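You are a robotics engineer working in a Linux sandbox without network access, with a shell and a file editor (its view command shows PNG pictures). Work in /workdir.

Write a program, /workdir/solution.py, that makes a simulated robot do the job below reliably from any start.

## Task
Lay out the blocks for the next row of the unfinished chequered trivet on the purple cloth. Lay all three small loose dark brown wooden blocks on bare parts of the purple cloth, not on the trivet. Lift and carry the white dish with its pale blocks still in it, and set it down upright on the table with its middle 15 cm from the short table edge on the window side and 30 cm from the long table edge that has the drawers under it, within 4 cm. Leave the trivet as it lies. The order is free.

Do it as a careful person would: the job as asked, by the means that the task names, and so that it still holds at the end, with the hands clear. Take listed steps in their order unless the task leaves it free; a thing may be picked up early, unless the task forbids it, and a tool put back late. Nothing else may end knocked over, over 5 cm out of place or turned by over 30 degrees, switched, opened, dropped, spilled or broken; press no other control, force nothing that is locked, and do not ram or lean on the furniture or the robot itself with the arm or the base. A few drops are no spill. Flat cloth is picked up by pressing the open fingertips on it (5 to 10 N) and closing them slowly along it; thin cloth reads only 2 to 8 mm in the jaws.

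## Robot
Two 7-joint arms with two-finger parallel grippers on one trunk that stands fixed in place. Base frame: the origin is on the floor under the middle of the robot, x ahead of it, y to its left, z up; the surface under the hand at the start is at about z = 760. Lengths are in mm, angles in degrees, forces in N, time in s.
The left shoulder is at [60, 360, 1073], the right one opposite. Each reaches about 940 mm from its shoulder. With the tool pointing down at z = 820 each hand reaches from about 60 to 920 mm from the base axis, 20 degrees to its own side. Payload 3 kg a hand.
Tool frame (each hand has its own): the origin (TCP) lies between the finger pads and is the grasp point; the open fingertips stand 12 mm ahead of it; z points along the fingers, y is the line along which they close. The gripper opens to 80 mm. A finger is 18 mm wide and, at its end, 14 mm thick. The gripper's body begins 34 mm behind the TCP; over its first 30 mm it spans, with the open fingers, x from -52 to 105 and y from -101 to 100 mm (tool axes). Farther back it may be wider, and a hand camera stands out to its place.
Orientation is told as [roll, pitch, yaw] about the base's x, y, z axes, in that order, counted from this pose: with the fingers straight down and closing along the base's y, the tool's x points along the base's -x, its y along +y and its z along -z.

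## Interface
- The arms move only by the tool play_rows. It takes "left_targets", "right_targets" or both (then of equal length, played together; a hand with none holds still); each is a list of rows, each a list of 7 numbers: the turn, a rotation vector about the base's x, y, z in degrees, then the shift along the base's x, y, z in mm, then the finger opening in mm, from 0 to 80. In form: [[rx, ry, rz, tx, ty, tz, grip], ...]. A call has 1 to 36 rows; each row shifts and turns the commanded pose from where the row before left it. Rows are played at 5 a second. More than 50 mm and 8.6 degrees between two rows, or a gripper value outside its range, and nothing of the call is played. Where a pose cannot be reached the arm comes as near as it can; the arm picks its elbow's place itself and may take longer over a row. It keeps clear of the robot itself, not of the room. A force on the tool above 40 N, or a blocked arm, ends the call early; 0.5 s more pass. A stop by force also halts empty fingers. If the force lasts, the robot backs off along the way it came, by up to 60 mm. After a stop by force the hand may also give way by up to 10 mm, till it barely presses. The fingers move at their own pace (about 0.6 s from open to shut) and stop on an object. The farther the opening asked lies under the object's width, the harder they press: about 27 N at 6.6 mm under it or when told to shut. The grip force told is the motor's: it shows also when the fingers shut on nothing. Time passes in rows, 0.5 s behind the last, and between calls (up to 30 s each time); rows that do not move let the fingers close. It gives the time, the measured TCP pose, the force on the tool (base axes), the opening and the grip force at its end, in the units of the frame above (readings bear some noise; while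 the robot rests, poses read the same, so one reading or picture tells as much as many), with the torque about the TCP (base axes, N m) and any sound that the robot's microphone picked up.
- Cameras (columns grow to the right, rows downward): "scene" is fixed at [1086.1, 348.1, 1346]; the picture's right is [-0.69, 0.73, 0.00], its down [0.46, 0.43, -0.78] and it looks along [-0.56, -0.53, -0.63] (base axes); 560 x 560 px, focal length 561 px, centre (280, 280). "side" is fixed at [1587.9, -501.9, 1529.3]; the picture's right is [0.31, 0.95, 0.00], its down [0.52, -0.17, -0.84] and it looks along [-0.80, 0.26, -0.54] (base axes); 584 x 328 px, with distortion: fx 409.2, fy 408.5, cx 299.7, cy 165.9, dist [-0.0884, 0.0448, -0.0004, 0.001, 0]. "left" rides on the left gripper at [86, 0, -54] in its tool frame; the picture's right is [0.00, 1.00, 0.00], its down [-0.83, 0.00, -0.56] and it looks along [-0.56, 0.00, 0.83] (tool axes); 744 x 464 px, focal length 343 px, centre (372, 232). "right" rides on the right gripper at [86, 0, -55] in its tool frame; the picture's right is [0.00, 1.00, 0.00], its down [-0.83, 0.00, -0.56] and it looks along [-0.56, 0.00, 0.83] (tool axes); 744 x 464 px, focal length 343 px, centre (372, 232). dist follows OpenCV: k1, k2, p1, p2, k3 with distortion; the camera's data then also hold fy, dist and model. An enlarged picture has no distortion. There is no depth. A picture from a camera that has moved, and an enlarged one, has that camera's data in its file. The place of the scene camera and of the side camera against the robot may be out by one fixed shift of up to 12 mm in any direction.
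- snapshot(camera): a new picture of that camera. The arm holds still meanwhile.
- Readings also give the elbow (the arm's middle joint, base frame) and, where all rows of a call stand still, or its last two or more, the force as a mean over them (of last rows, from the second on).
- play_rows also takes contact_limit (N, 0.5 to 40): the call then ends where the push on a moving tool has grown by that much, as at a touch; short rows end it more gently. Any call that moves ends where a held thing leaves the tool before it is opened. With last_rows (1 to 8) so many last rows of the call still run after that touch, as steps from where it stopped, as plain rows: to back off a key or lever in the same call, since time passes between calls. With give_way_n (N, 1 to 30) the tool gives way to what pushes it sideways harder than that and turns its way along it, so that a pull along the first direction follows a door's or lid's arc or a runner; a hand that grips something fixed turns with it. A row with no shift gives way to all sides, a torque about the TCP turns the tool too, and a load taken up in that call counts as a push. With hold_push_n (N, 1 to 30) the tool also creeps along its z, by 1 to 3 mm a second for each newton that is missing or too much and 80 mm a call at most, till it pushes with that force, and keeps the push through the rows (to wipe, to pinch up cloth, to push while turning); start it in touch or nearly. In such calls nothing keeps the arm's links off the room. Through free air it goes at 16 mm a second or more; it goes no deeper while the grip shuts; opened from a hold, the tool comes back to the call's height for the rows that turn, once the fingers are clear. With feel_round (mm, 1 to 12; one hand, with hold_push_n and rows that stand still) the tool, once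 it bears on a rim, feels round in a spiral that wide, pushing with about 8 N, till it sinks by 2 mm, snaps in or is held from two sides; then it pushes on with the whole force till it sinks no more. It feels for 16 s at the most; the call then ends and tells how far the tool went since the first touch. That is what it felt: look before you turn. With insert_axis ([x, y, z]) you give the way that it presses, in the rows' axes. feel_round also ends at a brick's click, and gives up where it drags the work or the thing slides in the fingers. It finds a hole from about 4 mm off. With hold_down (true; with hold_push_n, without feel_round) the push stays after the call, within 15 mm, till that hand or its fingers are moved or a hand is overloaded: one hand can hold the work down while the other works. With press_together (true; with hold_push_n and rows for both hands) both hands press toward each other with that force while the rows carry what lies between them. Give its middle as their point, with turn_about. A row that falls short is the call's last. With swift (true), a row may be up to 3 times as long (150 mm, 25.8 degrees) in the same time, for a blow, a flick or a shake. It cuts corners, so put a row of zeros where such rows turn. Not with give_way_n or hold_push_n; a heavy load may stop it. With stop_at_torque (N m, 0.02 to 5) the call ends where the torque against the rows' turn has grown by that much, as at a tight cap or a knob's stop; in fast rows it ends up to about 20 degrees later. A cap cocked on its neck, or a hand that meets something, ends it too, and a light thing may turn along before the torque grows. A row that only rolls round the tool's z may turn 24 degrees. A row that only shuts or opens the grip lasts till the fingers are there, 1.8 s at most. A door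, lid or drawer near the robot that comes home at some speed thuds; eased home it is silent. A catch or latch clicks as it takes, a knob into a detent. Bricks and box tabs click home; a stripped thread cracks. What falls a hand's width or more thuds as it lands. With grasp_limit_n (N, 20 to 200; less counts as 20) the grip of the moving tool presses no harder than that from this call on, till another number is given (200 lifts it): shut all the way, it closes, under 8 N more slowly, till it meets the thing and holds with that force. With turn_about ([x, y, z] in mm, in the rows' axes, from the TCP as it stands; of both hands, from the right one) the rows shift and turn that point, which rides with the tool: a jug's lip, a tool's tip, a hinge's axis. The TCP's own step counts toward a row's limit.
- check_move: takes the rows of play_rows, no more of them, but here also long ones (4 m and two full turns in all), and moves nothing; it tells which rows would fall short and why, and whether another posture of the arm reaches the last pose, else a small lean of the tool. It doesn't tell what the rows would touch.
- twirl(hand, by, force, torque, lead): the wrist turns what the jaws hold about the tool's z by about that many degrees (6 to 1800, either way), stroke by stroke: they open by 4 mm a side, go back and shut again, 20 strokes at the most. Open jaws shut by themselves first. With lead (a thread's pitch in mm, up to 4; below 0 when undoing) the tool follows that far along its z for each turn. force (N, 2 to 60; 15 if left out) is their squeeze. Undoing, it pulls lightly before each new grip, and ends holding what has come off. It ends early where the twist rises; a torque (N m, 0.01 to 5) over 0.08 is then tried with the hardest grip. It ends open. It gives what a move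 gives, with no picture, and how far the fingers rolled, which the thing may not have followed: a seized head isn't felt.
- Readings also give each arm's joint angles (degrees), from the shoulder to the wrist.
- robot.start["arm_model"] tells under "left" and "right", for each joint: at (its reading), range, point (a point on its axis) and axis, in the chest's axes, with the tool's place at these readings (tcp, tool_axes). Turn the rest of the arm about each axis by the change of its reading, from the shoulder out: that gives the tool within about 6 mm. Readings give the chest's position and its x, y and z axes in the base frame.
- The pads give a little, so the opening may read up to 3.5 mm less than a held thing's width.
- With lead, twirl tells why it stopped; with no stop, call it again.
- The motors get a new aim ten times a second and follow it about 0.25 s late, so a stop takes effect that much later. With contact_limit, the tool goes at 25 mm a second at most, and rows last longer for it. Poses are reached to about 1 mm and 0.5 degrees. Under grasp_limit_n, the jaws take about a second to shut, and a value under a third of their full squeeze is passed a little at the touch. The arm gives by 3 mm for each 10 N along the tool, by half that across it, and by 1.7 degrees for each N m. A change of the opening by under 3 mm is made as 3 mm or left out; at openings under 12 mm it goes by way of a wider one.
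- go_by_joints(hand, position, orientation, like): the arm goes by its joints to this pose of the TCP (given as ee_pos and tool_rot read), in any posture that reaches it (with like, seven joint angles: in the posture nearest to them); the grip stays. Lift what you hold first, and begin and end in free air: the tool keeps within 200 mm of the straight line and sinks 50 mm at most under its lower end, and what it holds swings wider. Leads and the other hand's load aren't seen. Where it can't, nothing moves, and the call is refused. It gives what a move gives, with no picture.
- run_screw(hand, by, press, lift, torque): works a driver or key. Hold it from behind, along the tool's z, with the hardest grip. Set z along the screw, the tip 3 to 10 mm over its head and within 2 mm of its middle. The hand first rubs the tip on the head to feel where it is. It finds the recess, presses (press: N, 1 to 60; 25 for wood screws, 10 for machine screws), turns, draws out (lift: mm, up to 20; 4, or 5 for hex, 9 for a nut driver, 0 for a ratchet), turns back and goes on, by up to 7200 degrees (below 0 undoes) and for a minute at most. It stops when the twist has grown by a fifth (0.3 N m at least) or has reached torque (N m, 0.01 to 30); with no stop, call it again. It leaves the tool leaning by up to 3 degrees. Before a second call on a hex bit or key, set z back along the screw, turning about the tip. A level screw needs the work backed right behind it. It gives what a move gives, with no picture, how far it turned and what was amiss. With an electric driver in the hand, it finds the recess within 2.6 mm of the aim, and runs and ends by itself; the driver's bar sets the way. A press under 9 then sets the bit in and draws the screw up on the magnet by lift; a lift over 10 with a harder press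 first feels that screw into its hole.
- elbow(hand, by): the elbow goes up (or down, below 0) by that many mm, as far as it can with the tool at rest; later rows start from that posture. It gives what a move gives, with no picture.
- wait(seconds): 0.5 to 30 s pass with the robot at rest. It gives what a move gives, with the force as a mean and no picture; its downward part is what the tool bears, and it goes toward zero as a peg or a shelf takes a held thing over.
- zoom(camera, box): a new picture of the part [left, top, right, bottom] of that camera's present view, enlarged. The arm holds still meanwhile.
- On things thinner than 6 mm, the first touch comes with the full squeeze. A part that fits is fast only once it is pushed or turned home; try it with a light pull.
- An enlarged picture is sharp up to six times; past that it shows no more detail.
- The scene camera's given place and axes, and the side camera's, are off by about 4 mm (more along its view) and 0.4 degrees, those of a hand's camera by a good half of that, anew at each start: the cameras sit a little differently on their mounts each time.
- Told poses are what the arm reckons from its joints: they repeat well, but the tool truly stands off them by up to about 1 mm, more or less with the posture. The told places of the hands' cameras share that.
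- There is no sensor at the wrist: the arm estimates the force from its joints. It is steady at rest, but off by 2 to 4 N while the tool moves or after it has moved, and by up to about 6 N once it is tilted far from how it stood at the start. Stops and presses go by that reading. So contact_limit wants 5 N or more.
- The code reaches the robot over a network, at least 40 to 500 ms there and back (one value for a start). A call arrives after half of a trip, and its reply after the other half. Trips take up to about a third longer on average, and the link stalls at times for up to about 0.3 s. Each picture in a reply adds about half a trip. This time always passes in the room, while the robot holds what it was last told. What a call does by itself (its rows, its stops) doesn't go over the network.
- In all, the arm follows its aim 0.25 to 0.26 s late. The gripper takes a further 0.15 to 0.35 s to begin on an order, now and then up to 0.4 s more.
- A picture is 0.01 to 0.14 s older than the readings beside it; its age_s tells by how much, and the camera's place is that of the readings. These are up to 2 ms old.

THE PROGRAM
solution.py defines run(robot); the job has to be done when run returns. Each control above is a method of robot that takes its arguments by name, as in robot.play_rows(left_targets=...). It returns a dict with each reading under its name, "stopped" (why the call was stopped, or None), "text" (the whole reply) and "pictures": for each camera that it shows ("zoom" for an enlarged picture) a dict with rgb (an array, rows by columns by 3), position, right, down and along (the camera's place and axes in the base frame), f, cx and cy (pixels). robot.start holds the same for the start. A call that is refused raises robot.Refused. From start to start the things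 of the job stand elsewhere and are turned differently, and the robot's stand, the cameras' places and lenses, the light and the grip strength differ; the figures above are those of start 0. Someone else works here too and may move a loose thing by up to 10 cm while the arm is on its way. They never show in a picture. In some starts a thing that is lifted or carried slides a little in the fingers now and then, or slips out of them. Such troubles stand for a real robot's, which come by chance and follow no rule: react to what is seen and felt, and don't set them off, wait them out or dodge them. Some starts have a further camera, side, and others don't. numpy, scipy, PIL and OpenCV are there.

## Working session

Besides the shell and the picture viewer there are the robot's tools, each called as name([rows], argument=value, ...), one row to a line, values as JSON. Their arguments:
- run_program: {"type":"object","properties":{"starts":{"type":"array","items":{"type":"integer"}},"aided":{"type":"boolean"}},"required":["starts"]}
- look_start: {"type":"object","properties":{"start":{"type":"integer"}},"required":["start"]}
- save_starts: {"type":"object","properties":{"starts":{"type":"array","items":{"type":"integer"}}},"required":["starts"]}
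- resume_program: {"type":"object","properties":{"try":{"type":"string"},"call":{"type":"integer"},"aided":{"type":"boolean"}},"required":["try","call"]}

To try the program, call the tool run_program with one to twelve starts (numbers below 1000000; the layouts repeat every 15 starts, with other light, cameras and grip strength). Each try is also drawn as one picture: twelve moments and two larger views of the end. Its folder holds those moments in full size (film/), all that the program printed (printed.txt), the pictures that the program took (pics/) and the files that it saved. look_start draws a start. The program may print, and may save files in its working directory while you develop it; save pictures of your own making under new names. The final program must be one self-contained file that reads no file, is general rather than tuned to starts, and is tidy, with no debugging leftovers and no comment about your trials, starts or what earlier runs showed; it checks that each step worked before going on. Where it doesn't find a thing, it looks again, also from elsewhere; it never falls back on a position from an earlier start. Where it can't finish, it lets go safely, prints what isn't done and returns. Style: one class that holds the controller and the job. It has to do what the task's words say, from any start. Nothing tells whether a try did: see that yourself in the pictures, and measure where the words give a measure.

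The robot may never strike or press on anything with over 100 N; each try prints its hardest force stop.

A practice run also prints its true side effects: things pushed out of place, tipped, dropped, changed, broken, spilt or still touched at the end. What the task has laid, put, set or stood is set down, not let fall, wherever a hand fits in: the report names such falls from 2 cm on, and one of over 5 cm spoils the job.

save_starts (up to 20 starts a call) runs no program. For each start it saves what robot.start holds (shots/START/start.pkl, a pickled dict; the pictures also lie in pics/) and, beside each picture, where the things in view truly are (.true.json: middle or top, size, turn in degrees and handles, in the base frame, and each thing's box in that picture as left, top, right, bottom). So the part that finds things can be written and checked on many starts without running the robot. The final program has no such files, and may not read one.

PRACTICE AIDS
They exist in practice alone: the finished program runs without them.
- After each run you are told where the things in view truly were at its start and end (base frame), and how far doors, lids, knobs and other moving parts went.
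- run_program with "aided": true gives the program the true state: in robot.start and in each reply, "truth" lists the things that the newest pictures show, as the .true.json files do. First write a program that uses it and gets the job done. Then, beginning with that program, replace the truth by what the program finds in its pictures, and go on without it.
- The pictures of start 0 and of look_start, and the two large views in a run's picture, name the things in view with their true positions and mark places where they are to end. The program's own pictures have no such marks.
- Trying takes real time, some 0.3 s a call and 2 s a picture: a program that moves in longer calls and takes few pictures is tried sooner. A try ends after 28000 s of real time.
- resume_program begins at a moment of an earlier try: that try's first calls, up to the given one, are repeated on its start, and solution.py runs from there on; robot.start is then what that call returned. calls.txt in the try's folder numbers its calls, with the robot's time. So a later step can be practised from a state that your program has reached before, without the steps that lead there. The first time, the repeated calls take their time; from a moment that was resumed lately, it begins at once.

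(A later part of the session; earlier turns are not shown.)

View /workdir/v/scene0.png

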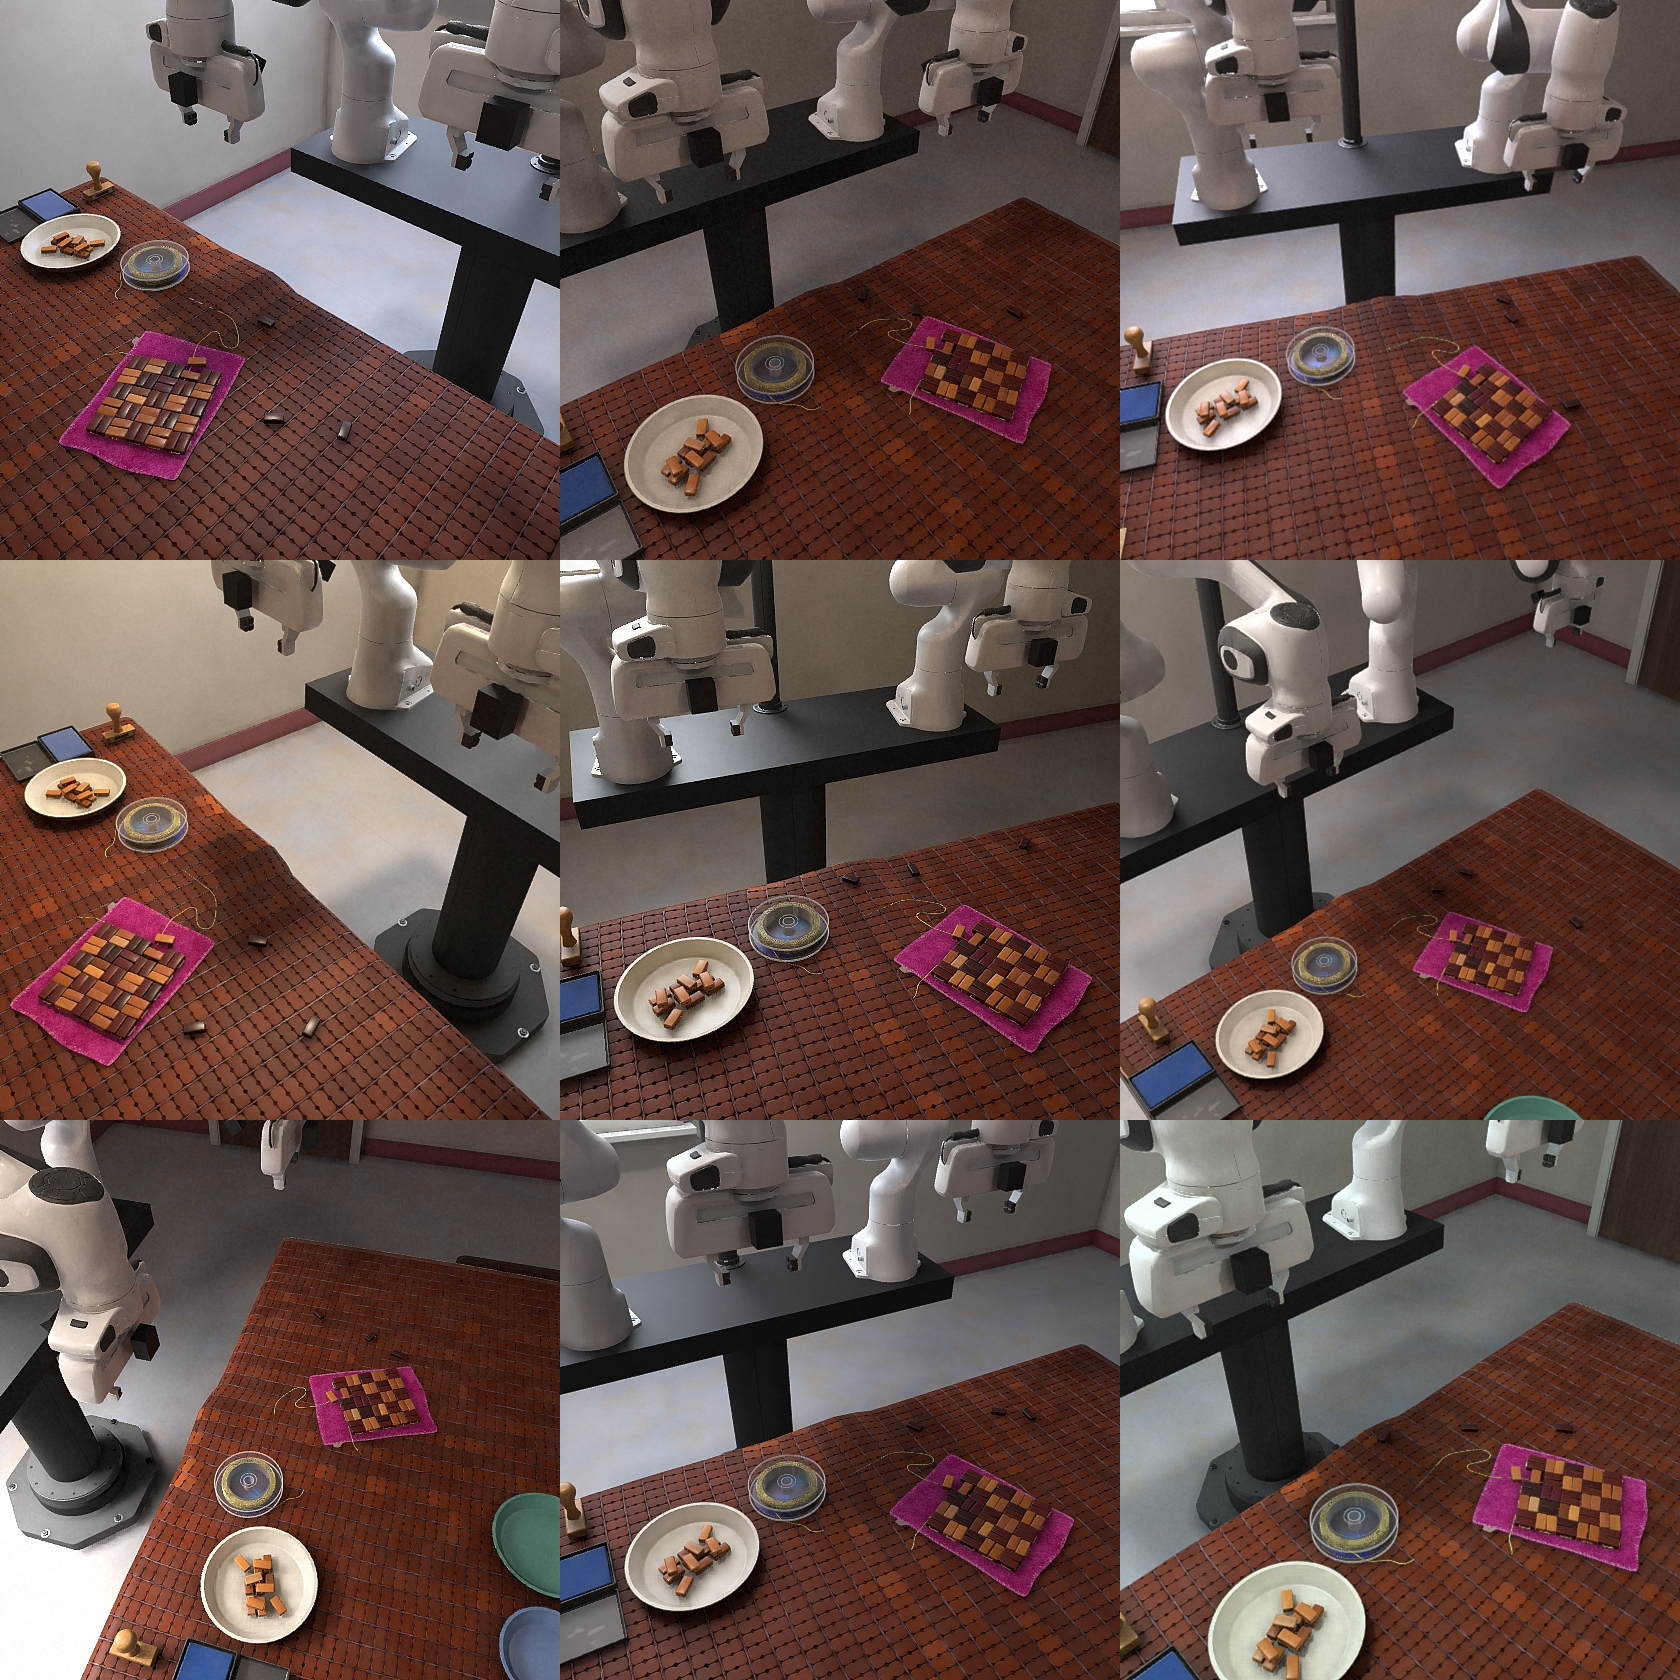

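View /workdir/v/scene1.png

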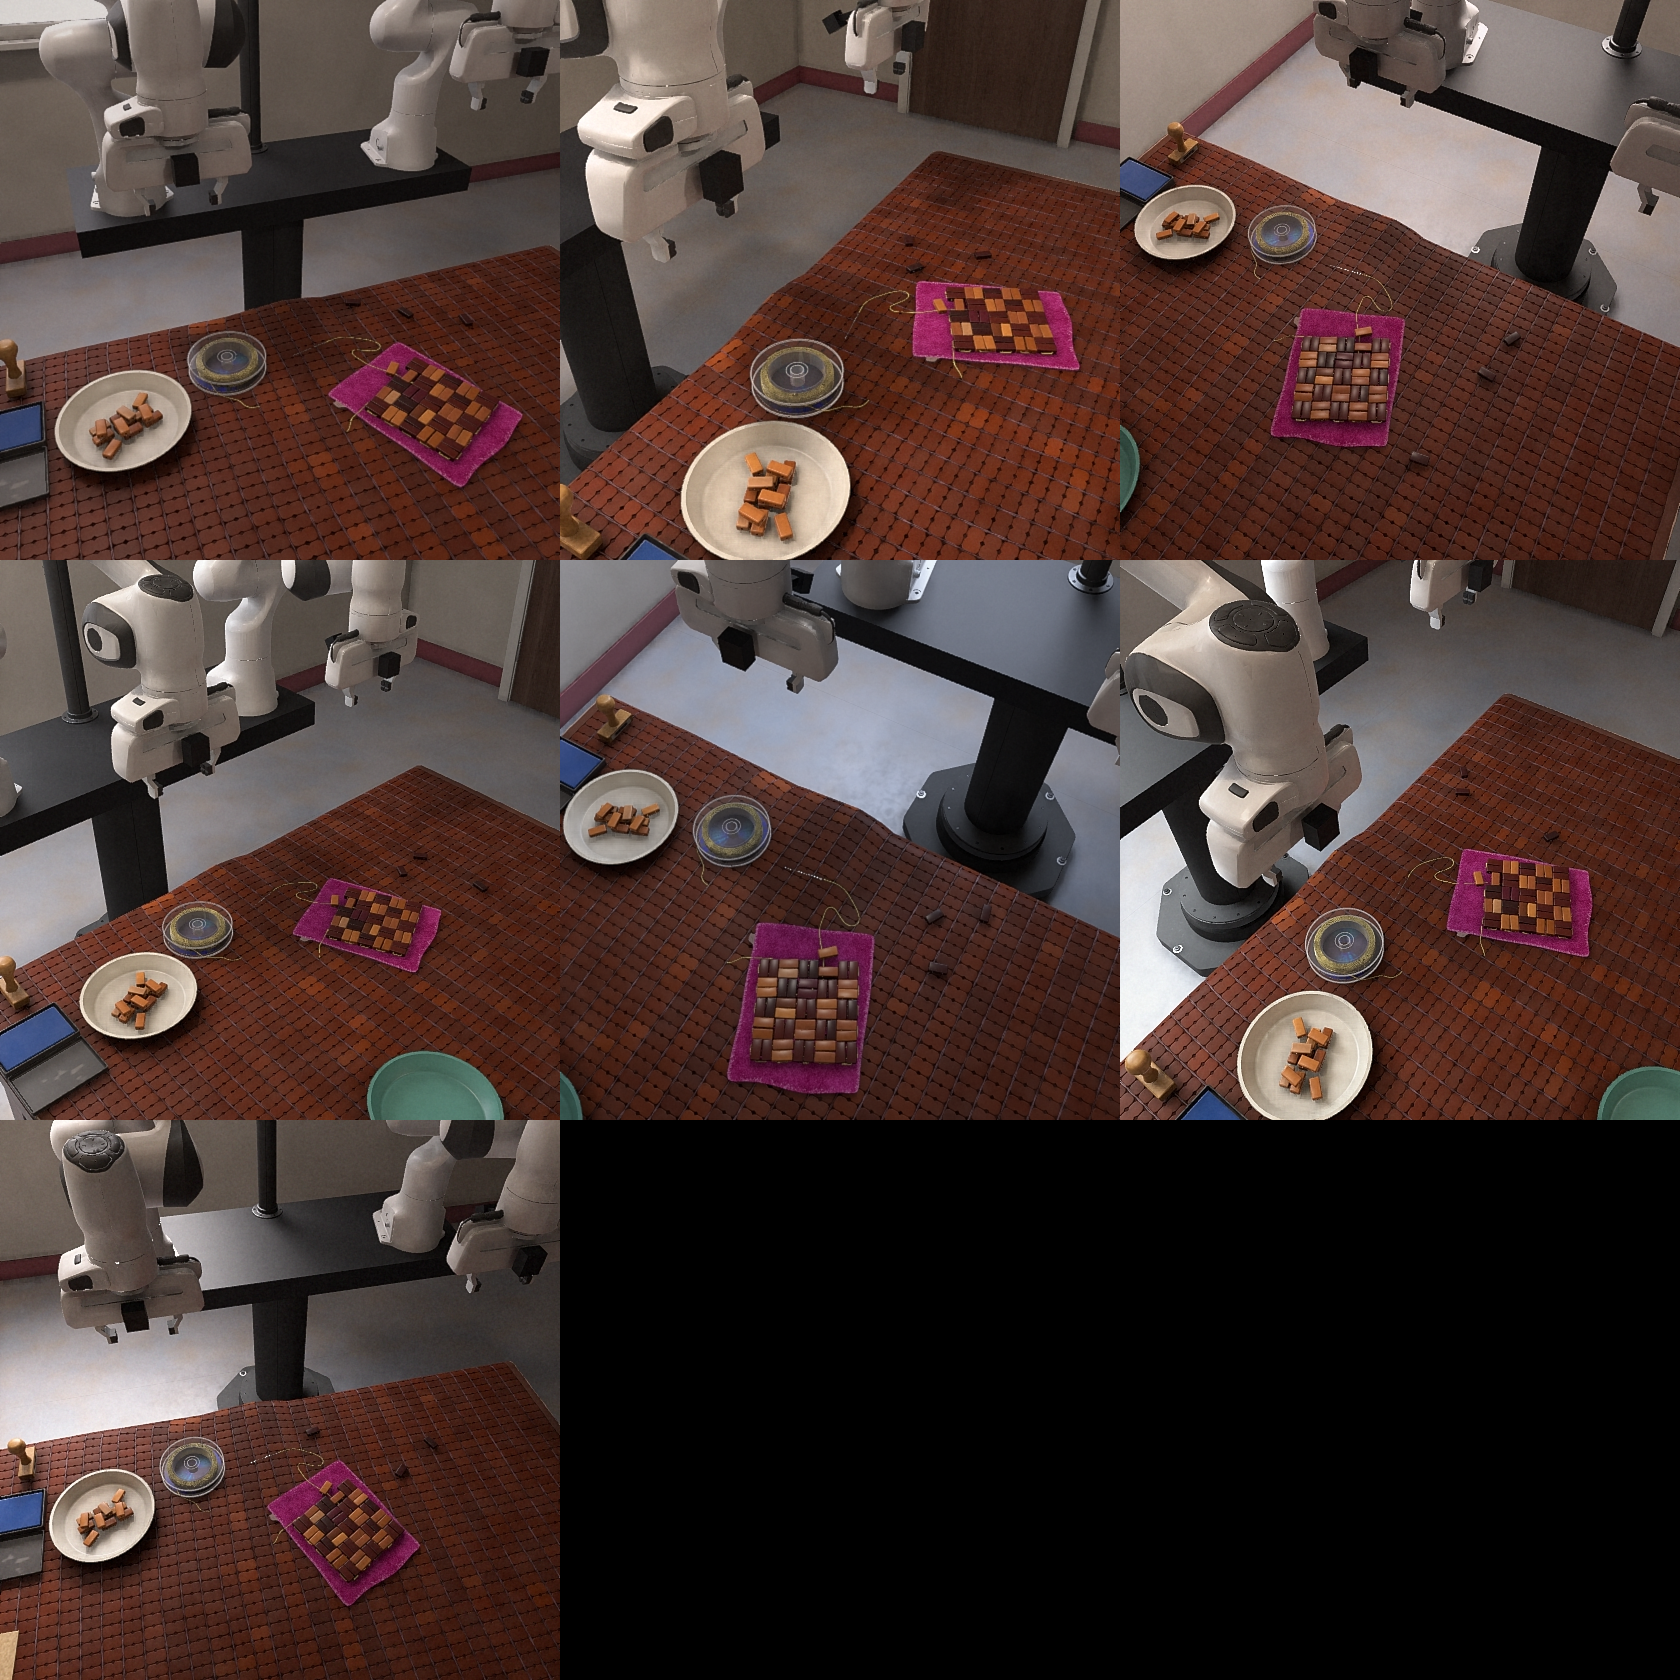

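```bash
cd /workdir; python3 -c "
from PIL import Image
for cam in ('left','side'):
    ims=[Image.open(f'shots/{s}/pics/000_{cam}.png') for s in (1,2,4,5,7,8,12,13)]
    w,h=ims[0].size
    M=Image.new('RGB',(w*2,h*4))
    for i,im in enumerate(ims): M.paste(im,((i%2)*w,(i//2)*h))
    M.save(f'v/{cam}.png')
"
```

```text
(no output)
```

View /workdir/v/left.png

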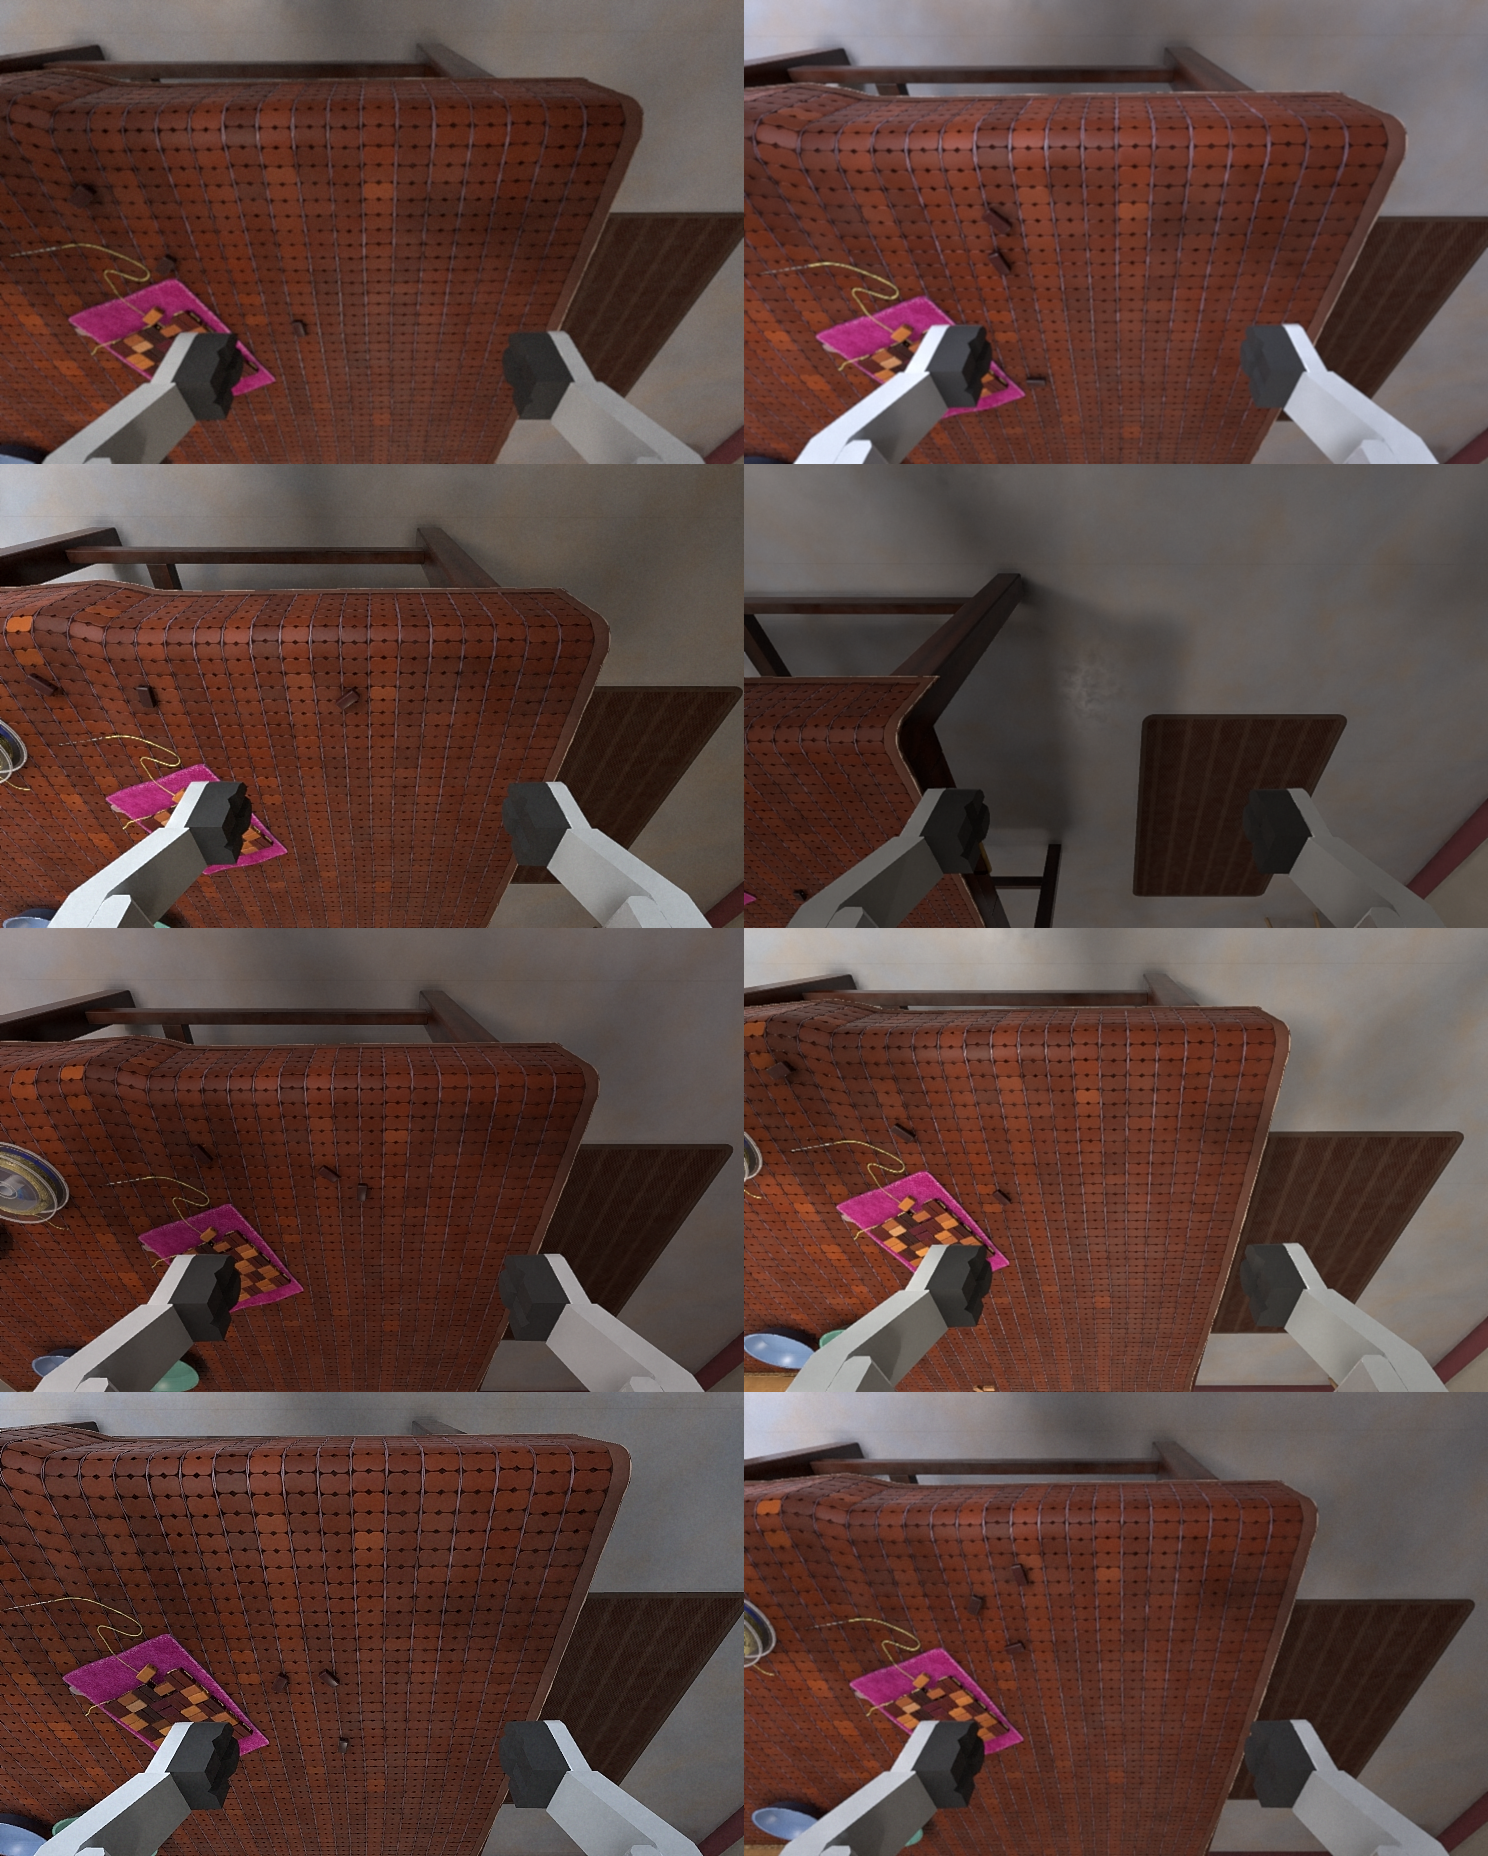

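look_start(start=8)

```text
time: 0.0
left_ee_pos: [599.0, 185.2, 1065.5]
left_tool_rot: [0.0, 0.0, -0.1]
left_ft_force: [0.0, 0.0, 0.0]
left_moment: [0.0, 0.0, 0.0]
left_width: 79.9
left_grip_force: 0.1
left_joint angles: [12.2, 3.5, 5.9, 115.0, -0.4, 61.5, 18.2]
left_elbow: [156.9, 330.1, 1383.1]
right_ee_pos: [581.3, -340.9, 1024.7]
right_tool_rot: [0.0, 0.1, -0.1]
right_ft_force: [0.0, 0.0, 0.0]
right_moment: [0.0, 0.0, 0.0]
right_width: 79.9
right_grip_force: 0.0
right_joint angles: [3.0, -1.3, -0.9, 127.3, 0.0, 54.1, 2.3]
right_elbow: [134.9, -357.1, 1391.1]
chest position: [0.1, -0.1, 1073.0]
chest axes: [[1.0, -0.0004, 0.0], [0.0004, 1.0, 0.0], [0.0, 0.0, 1.0]]
pictures: runs/002_start8/pics/000_scene.png, runs/002_start8/pics/000_right.png, runs/002_start8/pics/000_left.png, runs/002_start8/pics/000_side.png
```

View /workdir/runs/002_start8/pics/000_left.png

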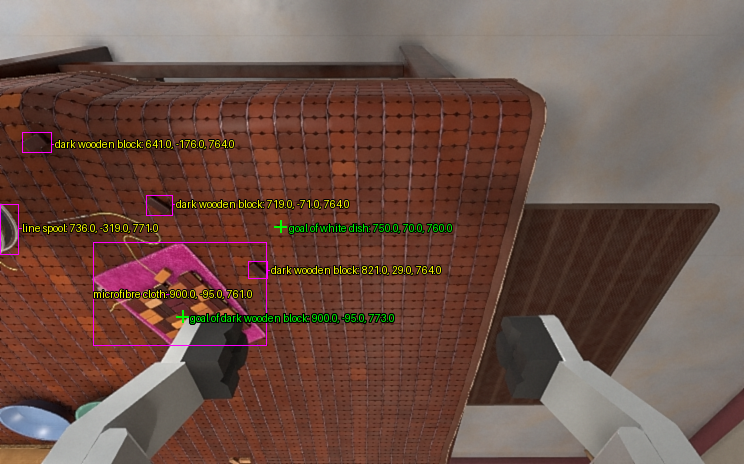

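```bash
cd /workdir; cat > base.py <<'E'
import numpy as np, cv2
from scipy.spatial.transform import Rotation as Rot
R0=np.diag([-1.,1.,-1.])
def rpy(r,p,y): return Rot.from_euler('xyz',[r,p,y],degrees=True)
class B:
    def __init__(s,robot):
        s.r=robot; s.st=robot.start; s.grip={'left':80.,'right':80.}
    def pose(s,h): return np.array(s.st[h+'_ee_pos']), rpy(*s.st[h+'_tool_rot'])
    def rows(s,h,p,R,grip=None,step=40,astep=7):
        p0,Rc=s.pose(h)
        if grip is not None: s.grip[h]=grip
        d=np.array(p,float)-p0; rv=(R*Rc.inv()).as_rotvec(degrees=True)
        n=int(max(1,np.ceil(np.linalg.norm(d)/step),np.ceil(np.linalg.norm(rv)/astep)))
        return [[*map(float,rv/n),*map(float,d/n),s.grip[h]]]*n
    def go(s,h,p,R,grip=None,step=40,astep=7,**k):
        rows=s.rows(h,p,R,grip,step,astep)
        while rows:
            s.st=s.r.play_rows(**{h+'_targets':rows[:36]},**k); rows=rows[36:]
            if s.st['stopped']: print('STOP',s.st['stopped']); break
        print(h,'aim',np.round(p,1),'at',s.st[h+'_ee_pos'],s.st[h+'_tool_rot'],'F',s.st[h+'_ft_force'],'M',s.st[h+'_moment'],'w',s.st[h+'_width'],s.st[h+'_grip_force'],list(s.st['pictures']))
        return s.st
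E
cat base.py > solution.py; cat >> solution.py <<'E'
def run(robot):
    b=B(robot)
    b.go('right',[790,-120,900],rpy(0,0,0))
    print(b.st['text'])
    r=robot.snapshot(camera='right'); print(r['text'], r.keys())
    r=robot.zoom(camera='right',box=[186,60,558,292]); print(r['text'],{k:(v if k!='rgb' else v.shape) for k,v in r['pictures']['zoom'].items()})
    b.go('right',[730,-120,930],rpy(0,34,0))
    r=robot.snapshot(camera='right')
    r=robot.zoom(camera='right',box=[250,100,500,350]); print(r['text'],{k:(v if k!='rgb' else v.shape) for k,v in r['pictures']['zoom'].items()})
    b.go('right',[690,-470,900],rpy(0,0,0))
    r=robot.snapshot(camera='right')
    b.go('right',[600,-470,830],rpy(0,-30,0))
    r=robot.snapshot(camera='right')
    b.go('right',[600,-400,1000],rpy(0,0,0))
    b.go('left',[700,70,900],rpy(0,0,0))
    r=robot.snapshot(camera='left')
    b.go('left',[728,114,830],rpy(0,0,0))
    r=robot.snapshot(camera='left')
    b.go('left',[640,60,1000],rpy(0,34,0))
    r=robot.snapshot(camera='left')
    b.go('left',[600,370,950],rpy(0,20,0))
    r=robot.snapshot(camera='left')
    r=robot.zoom(camera='scene',box=[40,300,260,500])
    r=robot.zoom(camera='scene',box=[10,190,130,300])
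    print(robot.check_move(right_targets=[[0,0,0,50,550,-200,80]]))
E
```

```text
(no output)
```

run_program(starts=[0], aided=true)

```text
start 0: the program ran to its end; ended at 19 s after 22 calls; force stops 0; side effects: none; picture: runs/003_start0/film.png
truly, at the start (base frame, mm): dark wooden block middle [728.0, 114.0, 764.0], turned -158.0 degrees; microfibre cloth middle [850.0, -95.0, 761.0], its own corners [[910.0, 15.0, 762.0], [727.0, -61.0, 762.0], [789.0, -207.0, 762.0], [974.0, -126.0, 762.0]], 100% lying open; dark wooden block middle [773.0, 38.0, 764.0], turned -49.0 degrees; dark wooden block middle [655.0, -91.0, 764.0], turned -81.0 degrees; white dish middle [750.0, -470.0, 772.0], turned 180.0 degrees; bamboo mat top [1300.0, -261.0, 760.0], turned 180.0 degrees; line spool middle [686.0, -319.0, 771.0], turned 180.0 degrees; threading needle middle [690.0, -193.0, 761.0], turned -80.0 degrees; spool line middle [745.0, -333.0, 764.0]; working line middle [732.0, -118.0, 762.0]; pale wooden block middle [716.0, -447.0, 768.0], turned -33.0 degrees; pale wooden block middle [747.0, -444.0, 776.0], turned 7.0 degrees; pale wooden block middle [740.0, -447.0, 768.0], turned -69.0 degrees; pale wooden block middle [753.0, -438.0, 768.0], turned -68.0 degrees; pale wooden block middle [740.0, -468.0, 776.0], turned 32.0 degrees; pale wooden block middle [736.0, -476.0, 768.0], turned -69.0 degrees
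truly, at the end (base frame, mm): dark wooden block middle [728.0, 114.0, 764.0], turned -158.0 degrees; microfibre cloth middle [850.0, -95.0, 761.0], its own corners [[910.0, 15.0, 762.0], [727.0, -61.0, 762.0], [789.0, -207.0, 762.0], [974.0, -126.0, 762.0]], 100% lying open; dark wooden block middle [773.0, 38.0, 764.0], turned -49.0 degrees; dark wooden block middle [655.0, -91.0, 764.0], turned -81.0 degrees; white dish middle [750.0, -470.0, 772.0], turned 180.0 degrees; line spool middle [686.0, -319.0, 771.0], turned 180.0 degrees; pale wooden block middle [716.0, -447.0, 768.0], turned -33.0 degrees; pale wooden block middle [747.0, -444.0, 776.0], turned 7.0 degrees; pale wooden block middle [740.0, -468.0, 776.0], turned 32.0 degrees; pale wooden block middle [740.0, -447.0, 768.0], turned -69.0 degrees; pale wooden block middle [736.0, -476.0, 768.0], turned -69.0 degrees; pale wooden block middle [753.0, -438.0, 768.0], turned -68.0 degrees; spool line middle [745.0, -333.0, 764.0]; pale wooden block middle [760.0, -476.0, 776.0], turned 14.0 degrees; pale wooden block middle [751.0, -473.0, 768.0], turned -66.0 degrees; pale wooden block middle [754.0, -500.0, 776.0], turned -2.0 degrees
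truly, parts that move: block pair turns from 0 (shut) to 16 (open) degrees: -0.1 at the start, -0.1 to -0.1 on the way, -0.1 at the end; block pair turns from 0 (shut) to 16 (open) degrees: -0.1 at the start, -0.1 to -0.1 on the way, -0.1 at the end; block pair turns from 0 (shut) to 16 (open) degrees: -0.1 at the start, -0.1 to -0.1 on the way, -0.1 at the end; block pair turns from 0 (shut) to 16 (open) degrees: -0.1 at the start, -0.1 to -0.1 on the way, -0.1 at the end; block pair turns from 0 (shut) to 16 (open) degrees: -0.1 at the start, -0.1 to -0.1 on the way, -0.1 at the end; block pair turns from 0 (shut) to 16 (open) degrees: -0.1 at the start, -0.1 to -0.1 on the way, -0.1 at the end; block pair turns from 0 (shut) to 16 (open) degrees: -0.1 at the start, -0.1 to -0.1 on the way, -0.1 at the end; block pair turns from 0 (shut) to 16 (open) degrees: -0.1 at the start, -0.1 to -0.1 on the way, -0.1 at the end
764.0], 'size': [25.0, 13.0, 8.0], 'yaw': -158.0, 'tilt': 0, 'foot_top_z': [760.0, 768.0]}, {'name': 'microfibre cloth', 'centre': [850.0, -95.0, 761.0], 'corners': [[789.0, -207.0, 762.0], [974.0, -126.0, 762.0], [910.0, 15.0, 762.0], [727.0, -61.0, 762.0]], 'top_z': 762.0, 'own_corners': [[910.0, 15.0, 762.0], [727.0, -61.0, 762.0], [789.0, -207.0, 762.0], [974.0, -126.0, 762.0]], 'lies_open': 1.0}, {'name': 'dark wooden block', 'centre': [773.0, 38.0, 764.0], 'size': [25.0, 13.0, 8.0], 'yaw': -49.0, 'tilt': 0, 'foot_top_z': [760.0, 768.0]}, {'name': 'dark wooden block', 'centre': [655.0, -91.0, 764.0], 'size': [25.0, 13.0, 8.0], 'yaw': -81.0, 'tilt': 0, 'foot_top_z': [760.0, 768.0]}, {'name': 'white dish', 'centre': [750.0, -470.0, 772.0], 'size': [166.0, 162.0, 25.0], 'yaw': 180.0, 'tilt': 0, 'foot_top_z': [760.0, 785.0]}, {'name': 'line spool', 'centre':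 [686.0, -319.0, 771.0], 'size': [111.0, 111.0, 22.0], 'yaw': 180.0, 'tilt': 0, 'foot_top_z': [760.0, 782.0]}, {'name': 'pale wooden block', 'centre': [716.0, -447.0, 768.0], 'size': [25.0, 13.0, 8.0], 'yaw': -33.0, 'tilt': 0, 'foot_top_z': [764.0, 772.0]}, {'name': 'pale wooden block', 'centre': [747.0, -444.0, 776.0], 'size': [25.0, 13.0, 8.0], 'yaw': 7.0, 'tilt': 0, 'foot_top_z': [772.0, 780.0]}, {'name': 'pale wooden block', 'centre': [740.0, -468.0, 776.0], 'size': [25.0, 13.0, 8.0], 'yaw': 32.0, 'tilt': 0, 'foot_top_z': [772.0, 780.0]}, {'name': 'pale wooden block', 'centre': [740.0, -447.0, 768.0], 'size': [25.0, 13.0, 8.0], 'yaw': -69.0, 'tilt': 0, 'foot_top_z': [764.0, 772.0]}, {'name': 'pale wooden block', 'centre': [736.0, -476.0, 768.0], 'size': [25.0, 13.0, 8.0], 'yaw': -69.0, 'tilt': 0, 'foot_top_z': [764.0, 772.0]}, {'name': 'pale wooden block', 'centre': [753.0, -438.0, 768.0], 'size': [25.0, 13.0, 8.0], 'yaw': -68.0, 'tilt': 0, 'foot_top_z': [764.0, 772.0]}, {'name': 'spool line', 'centre': [745.0, -333.0, 764.0], 'corners': [[708.0, -358.0, 771.0], [774.0, -304.0, 761.0], [774.0, -301.0, 760.0], [708.0, -358.0, 771.0]], 'top_z': 771.0}, {'name': 'pale wooden block', 'centre': [760.0, -476.0, 776.0], 'size': [25.0, 13.0, 8.0], 'yaw': 14.0, 'tilt': 0, 'foot_top_z': [772.0, 780.0]}, {'name': 'pale wooden block', 'centre': [751.0, -473.0, 768.0], 'size': [25.0, 13.0, 8.0], 'yaw': -66.0, 'tilt': 0, 'foot_top_z': [764.0, 772.0]}, {'name': 'pale wooden block', 'centre': [754.0, -500.0, 776.0], 'size': [25.0, 13.0, 8.0], 'yaw': -2.0, 'tilt': 0, 'foot_top_z': [772.0, 780.0]}], 'pictures': {}}
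```

```bash
cd /workdir; ls runs/003_start0 runs/003_start0/pics; cut -c1-420 runs/003_start0/printed.txt | head -90; cat runs/003_start0/calls.txt | cut -c1-200
```

```text
runs/003_start0:
calls.txt
film
film.png
pics
printed.txt
solution.py

runs/003_start0/pics:
000_left.json
000_left.png
000_right.json
000_right.png
000_scene.json
000_scene.png
000_side.json
000_side.png
002_right.json
002_right.png
003_zoom.json
003_zoom.png
005_right.json
005_right.png
006_zoom.json
006_zoom.png
009_right.json
009_right.png
011_right.json
011_right.png
015_left.json
015_left.png
017_left.json
017_left.png
019_left.json
019_left.png
022_left.json
022_left.png
023_zoom.json
023_zoom.png
024_zoom.json
024_zoom.png
right aim [ 790 -120  900] at [789.1, -119.5, 900.1] [-0.1, 0.2, 0.0] F [0.6, -0.2, -0.6] M [0.15, 0.06, -0.1] w 80.0 0.2 []
time: 2.0
left_ee_pos: [565.5, 162.5, 1069.6]
left_tool_rot: [0.0, -0.1, -0.1]
left_ft_force: [-0.4, 1.1, 0.6]
left_moment: [-0.14, -0.21, 0.05]
left_width: 80.0
left_grip_force: 0.1
left_joint angles: [16.0, -0.7, 5.3, 119.6, 0.0, 61.0, 21.2]
left_elbow: [133.0, 331.1, 1390.2]
right_ee_pos: [789.1, -119.5, 900.1]
right_tool_rot: [-0.1, 0.2, 0.0]
right_ft_force: [0.6, -0.2, -0.6]
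right_moment: [0.15, 0.06, -0.1]
right_width: 80.0
right_grip_force: 0.2
right_joint angles: [14.7, 52.1, 5.7, 64.2, -5.0, 64.1, 20.4]
right_elbow: [348.2, -276.0, 1202.0]
right joints allow a turn about the tool's z of: [110.0, -240.0]
chest position: [-0.5, 0.0, 1073.1]
chest axes: [[1.0, 0.0, 0.0003], [0.0, 1.0, 0.0], [-0.0003, 0.0, 1.0]]
taken dict_keys(['stopped', 'text', 'taken', 'truth', 'pictures'])
2.00 times; it has an f, cx and cy of its own {'position': array([ 703. , -120.4,  953.3]), 'right': array([-4.0e-04,  1.0e+00, -1.7e-03]), 'down': array([0.8291, 0.0012, 0.5592]), 'along': array([ 0.5592, -0.0012, -0.8291]), 'f': 685.2, 'cx': 372.0, 'cy': 344.0, 'age_s': 0.041, 'rgb': (464, 744, 3)}
right aim [ 730 -120  930] at [754.9, -120.8, 917.3] [0.3, 19.1, 0.0] F [-1.5, 0.3, -0.9] M [0.07, -0.05, -0.05] w 80.0 0.1 []
1.86 times; it has an f, cx and cy of its own {'position': array([ 690.9, -122.1,  996.5]), 'right': array([4.0e-04, 1.0e+00, 3.4e-03]), 'down': array([ 0.9658, -0.0013,  0.2592]), 'along': array([ 0.2592,  0.0033, -0.9658]), 'f': 635.9, 'cx': 366.4, 'cy': 245.0, 'age_s': 0.017, 'rgb': (464, 744, 3)}
right aim [ 690 -470  900] at [689.6, -469.1, 899.8] [-0.1, 0.4, 0.3] F [-1.8, 0.2, -1.2] M [0.06, -0.15, -0.15] w 80.0 0.0 []
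right aim [ 600 -470  830] at [599.8, -470.1, 830.3] [-0.4, -30.1, -0.1] F [1.3, 0.1, -0.6] M [0.23, 0.09, -0.14] w 80.0 0.1 []
right aim [ 600 -400 1000] at [600.0, -401.4, 999.4] [0.4, -0.1, -0.4] F [-0.3, 0.3, -0.1] M [0.12, -0.1, -0.06] w 80.0 0.1 []
left aim [700  70 900] at [700.5, 71.2, 901.0] [0.0, 0.0, -0.1] F [-2.6, 0.2, 0.7] M [0.07, -0.37, 0.01] w 80.0 0.0 []
left aim [728 114 830] at [727.7, 112.2, 829.8] [0.0, 0.0, -0.1] F [-0.5, 0.1, -0.3] M [0.07, -0.23, -0.08] w 80.0 0.0 []
left aim [ 640   60 1000] at [640.1, 61.0, 999.0] [0.2, 34.1, 0.1] F [-2.2, 0.0, 0.6] M [-0.03, -0.4, 0.08] w 80.0 0.0 []
left aim [600 370 950] at [600.0, 369.7, 950.5] [-0.1, 20.1, 0.1] F [-1.3, -1.4, 0.3] M [0.03, -0.41, -0.22] w 80.0 0.0 []
{'stopped': None, 'text': 'every row is in reach', 'every row is in reach': '', 'truth': [{'name': 'dark wooden block', 'centre': [728.0, 114.0, 764.0], 'size': [25.0, 13.0, 8.0], 'yaw': -158.0, 'tilt': 0, 'foot_top_z': [760.0, 768.0]}, {'name': 'microfibre cloth', 'centre': [850.0, -95.0, 761.0], 'corners': [[789.0, -207.0, 762.0], [974.0, -126.0, 762.0], [910.0, 15.0, 762.0], [727.0, -61.0, 762.0]], 'top_z': 762.0,
1 2.0 s play_rows
2 2.0 s snapshot
3 2.1 s zoom
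4 3.8 s play_rows
5 3.8 s snapshot
6 3.9 s zoom
7 6.9 s play_rows
8 6.9 s snapshot
9 8.5 s play_rows
10 8.6 s snapshot
11 10.2 s play_rows
12 12.7 s play_rows
13 12.7 s snapshot
14 14.7 s play_rows
15 14.8 s snapshot
16 16.7 s play_rows
17 16.7 s snapshot
18 19.0 s play_rows
19 19.1 s snapshot
20 19.2 s zoom
21 19.3 s zoom
22 19.3 s check_move
```

View /workdir/runs/003_start0/pics/003_zoom.png

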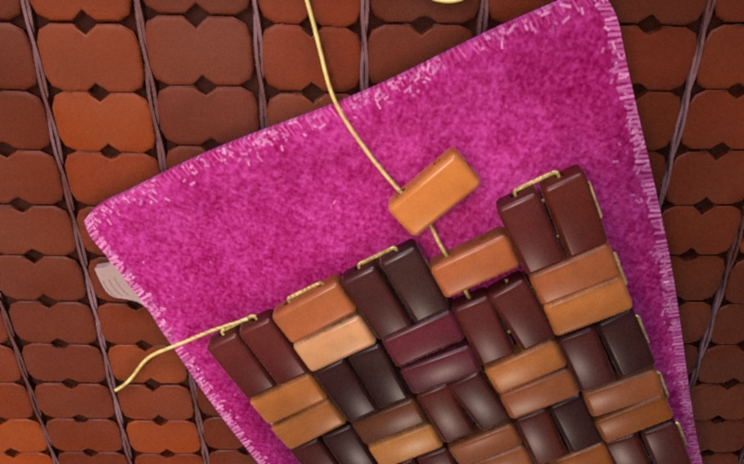

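```bash
cd /workdir; cat > mont.py <<'E'
import sys
from PIL import Image
out=sys.argv[1]; cols=int(sys.argv[2]); ims=[Image.open(f).convert('RGB') for f in sys.argv[3:]]
w=max(i.size[0] for i in ims); h=max(i.size[1] for i in ims)
M=Image.new('RGB',(w*cols,h*((len(ims)+cols-1)//cols)))
for i,im in enumerate(ims): M.paste(im,((i%cols)*w,(i//cols)*h))
M.save(out)
E
cd runs/003_start0/pics; python3 ../../../mont.py /workdir/v/a.png 2 005_right.png 009_right.png 011_right.png 015_left.png 017_left.png 019_left.png 022_left.png 002_right.png
```

```text
(no output)
```

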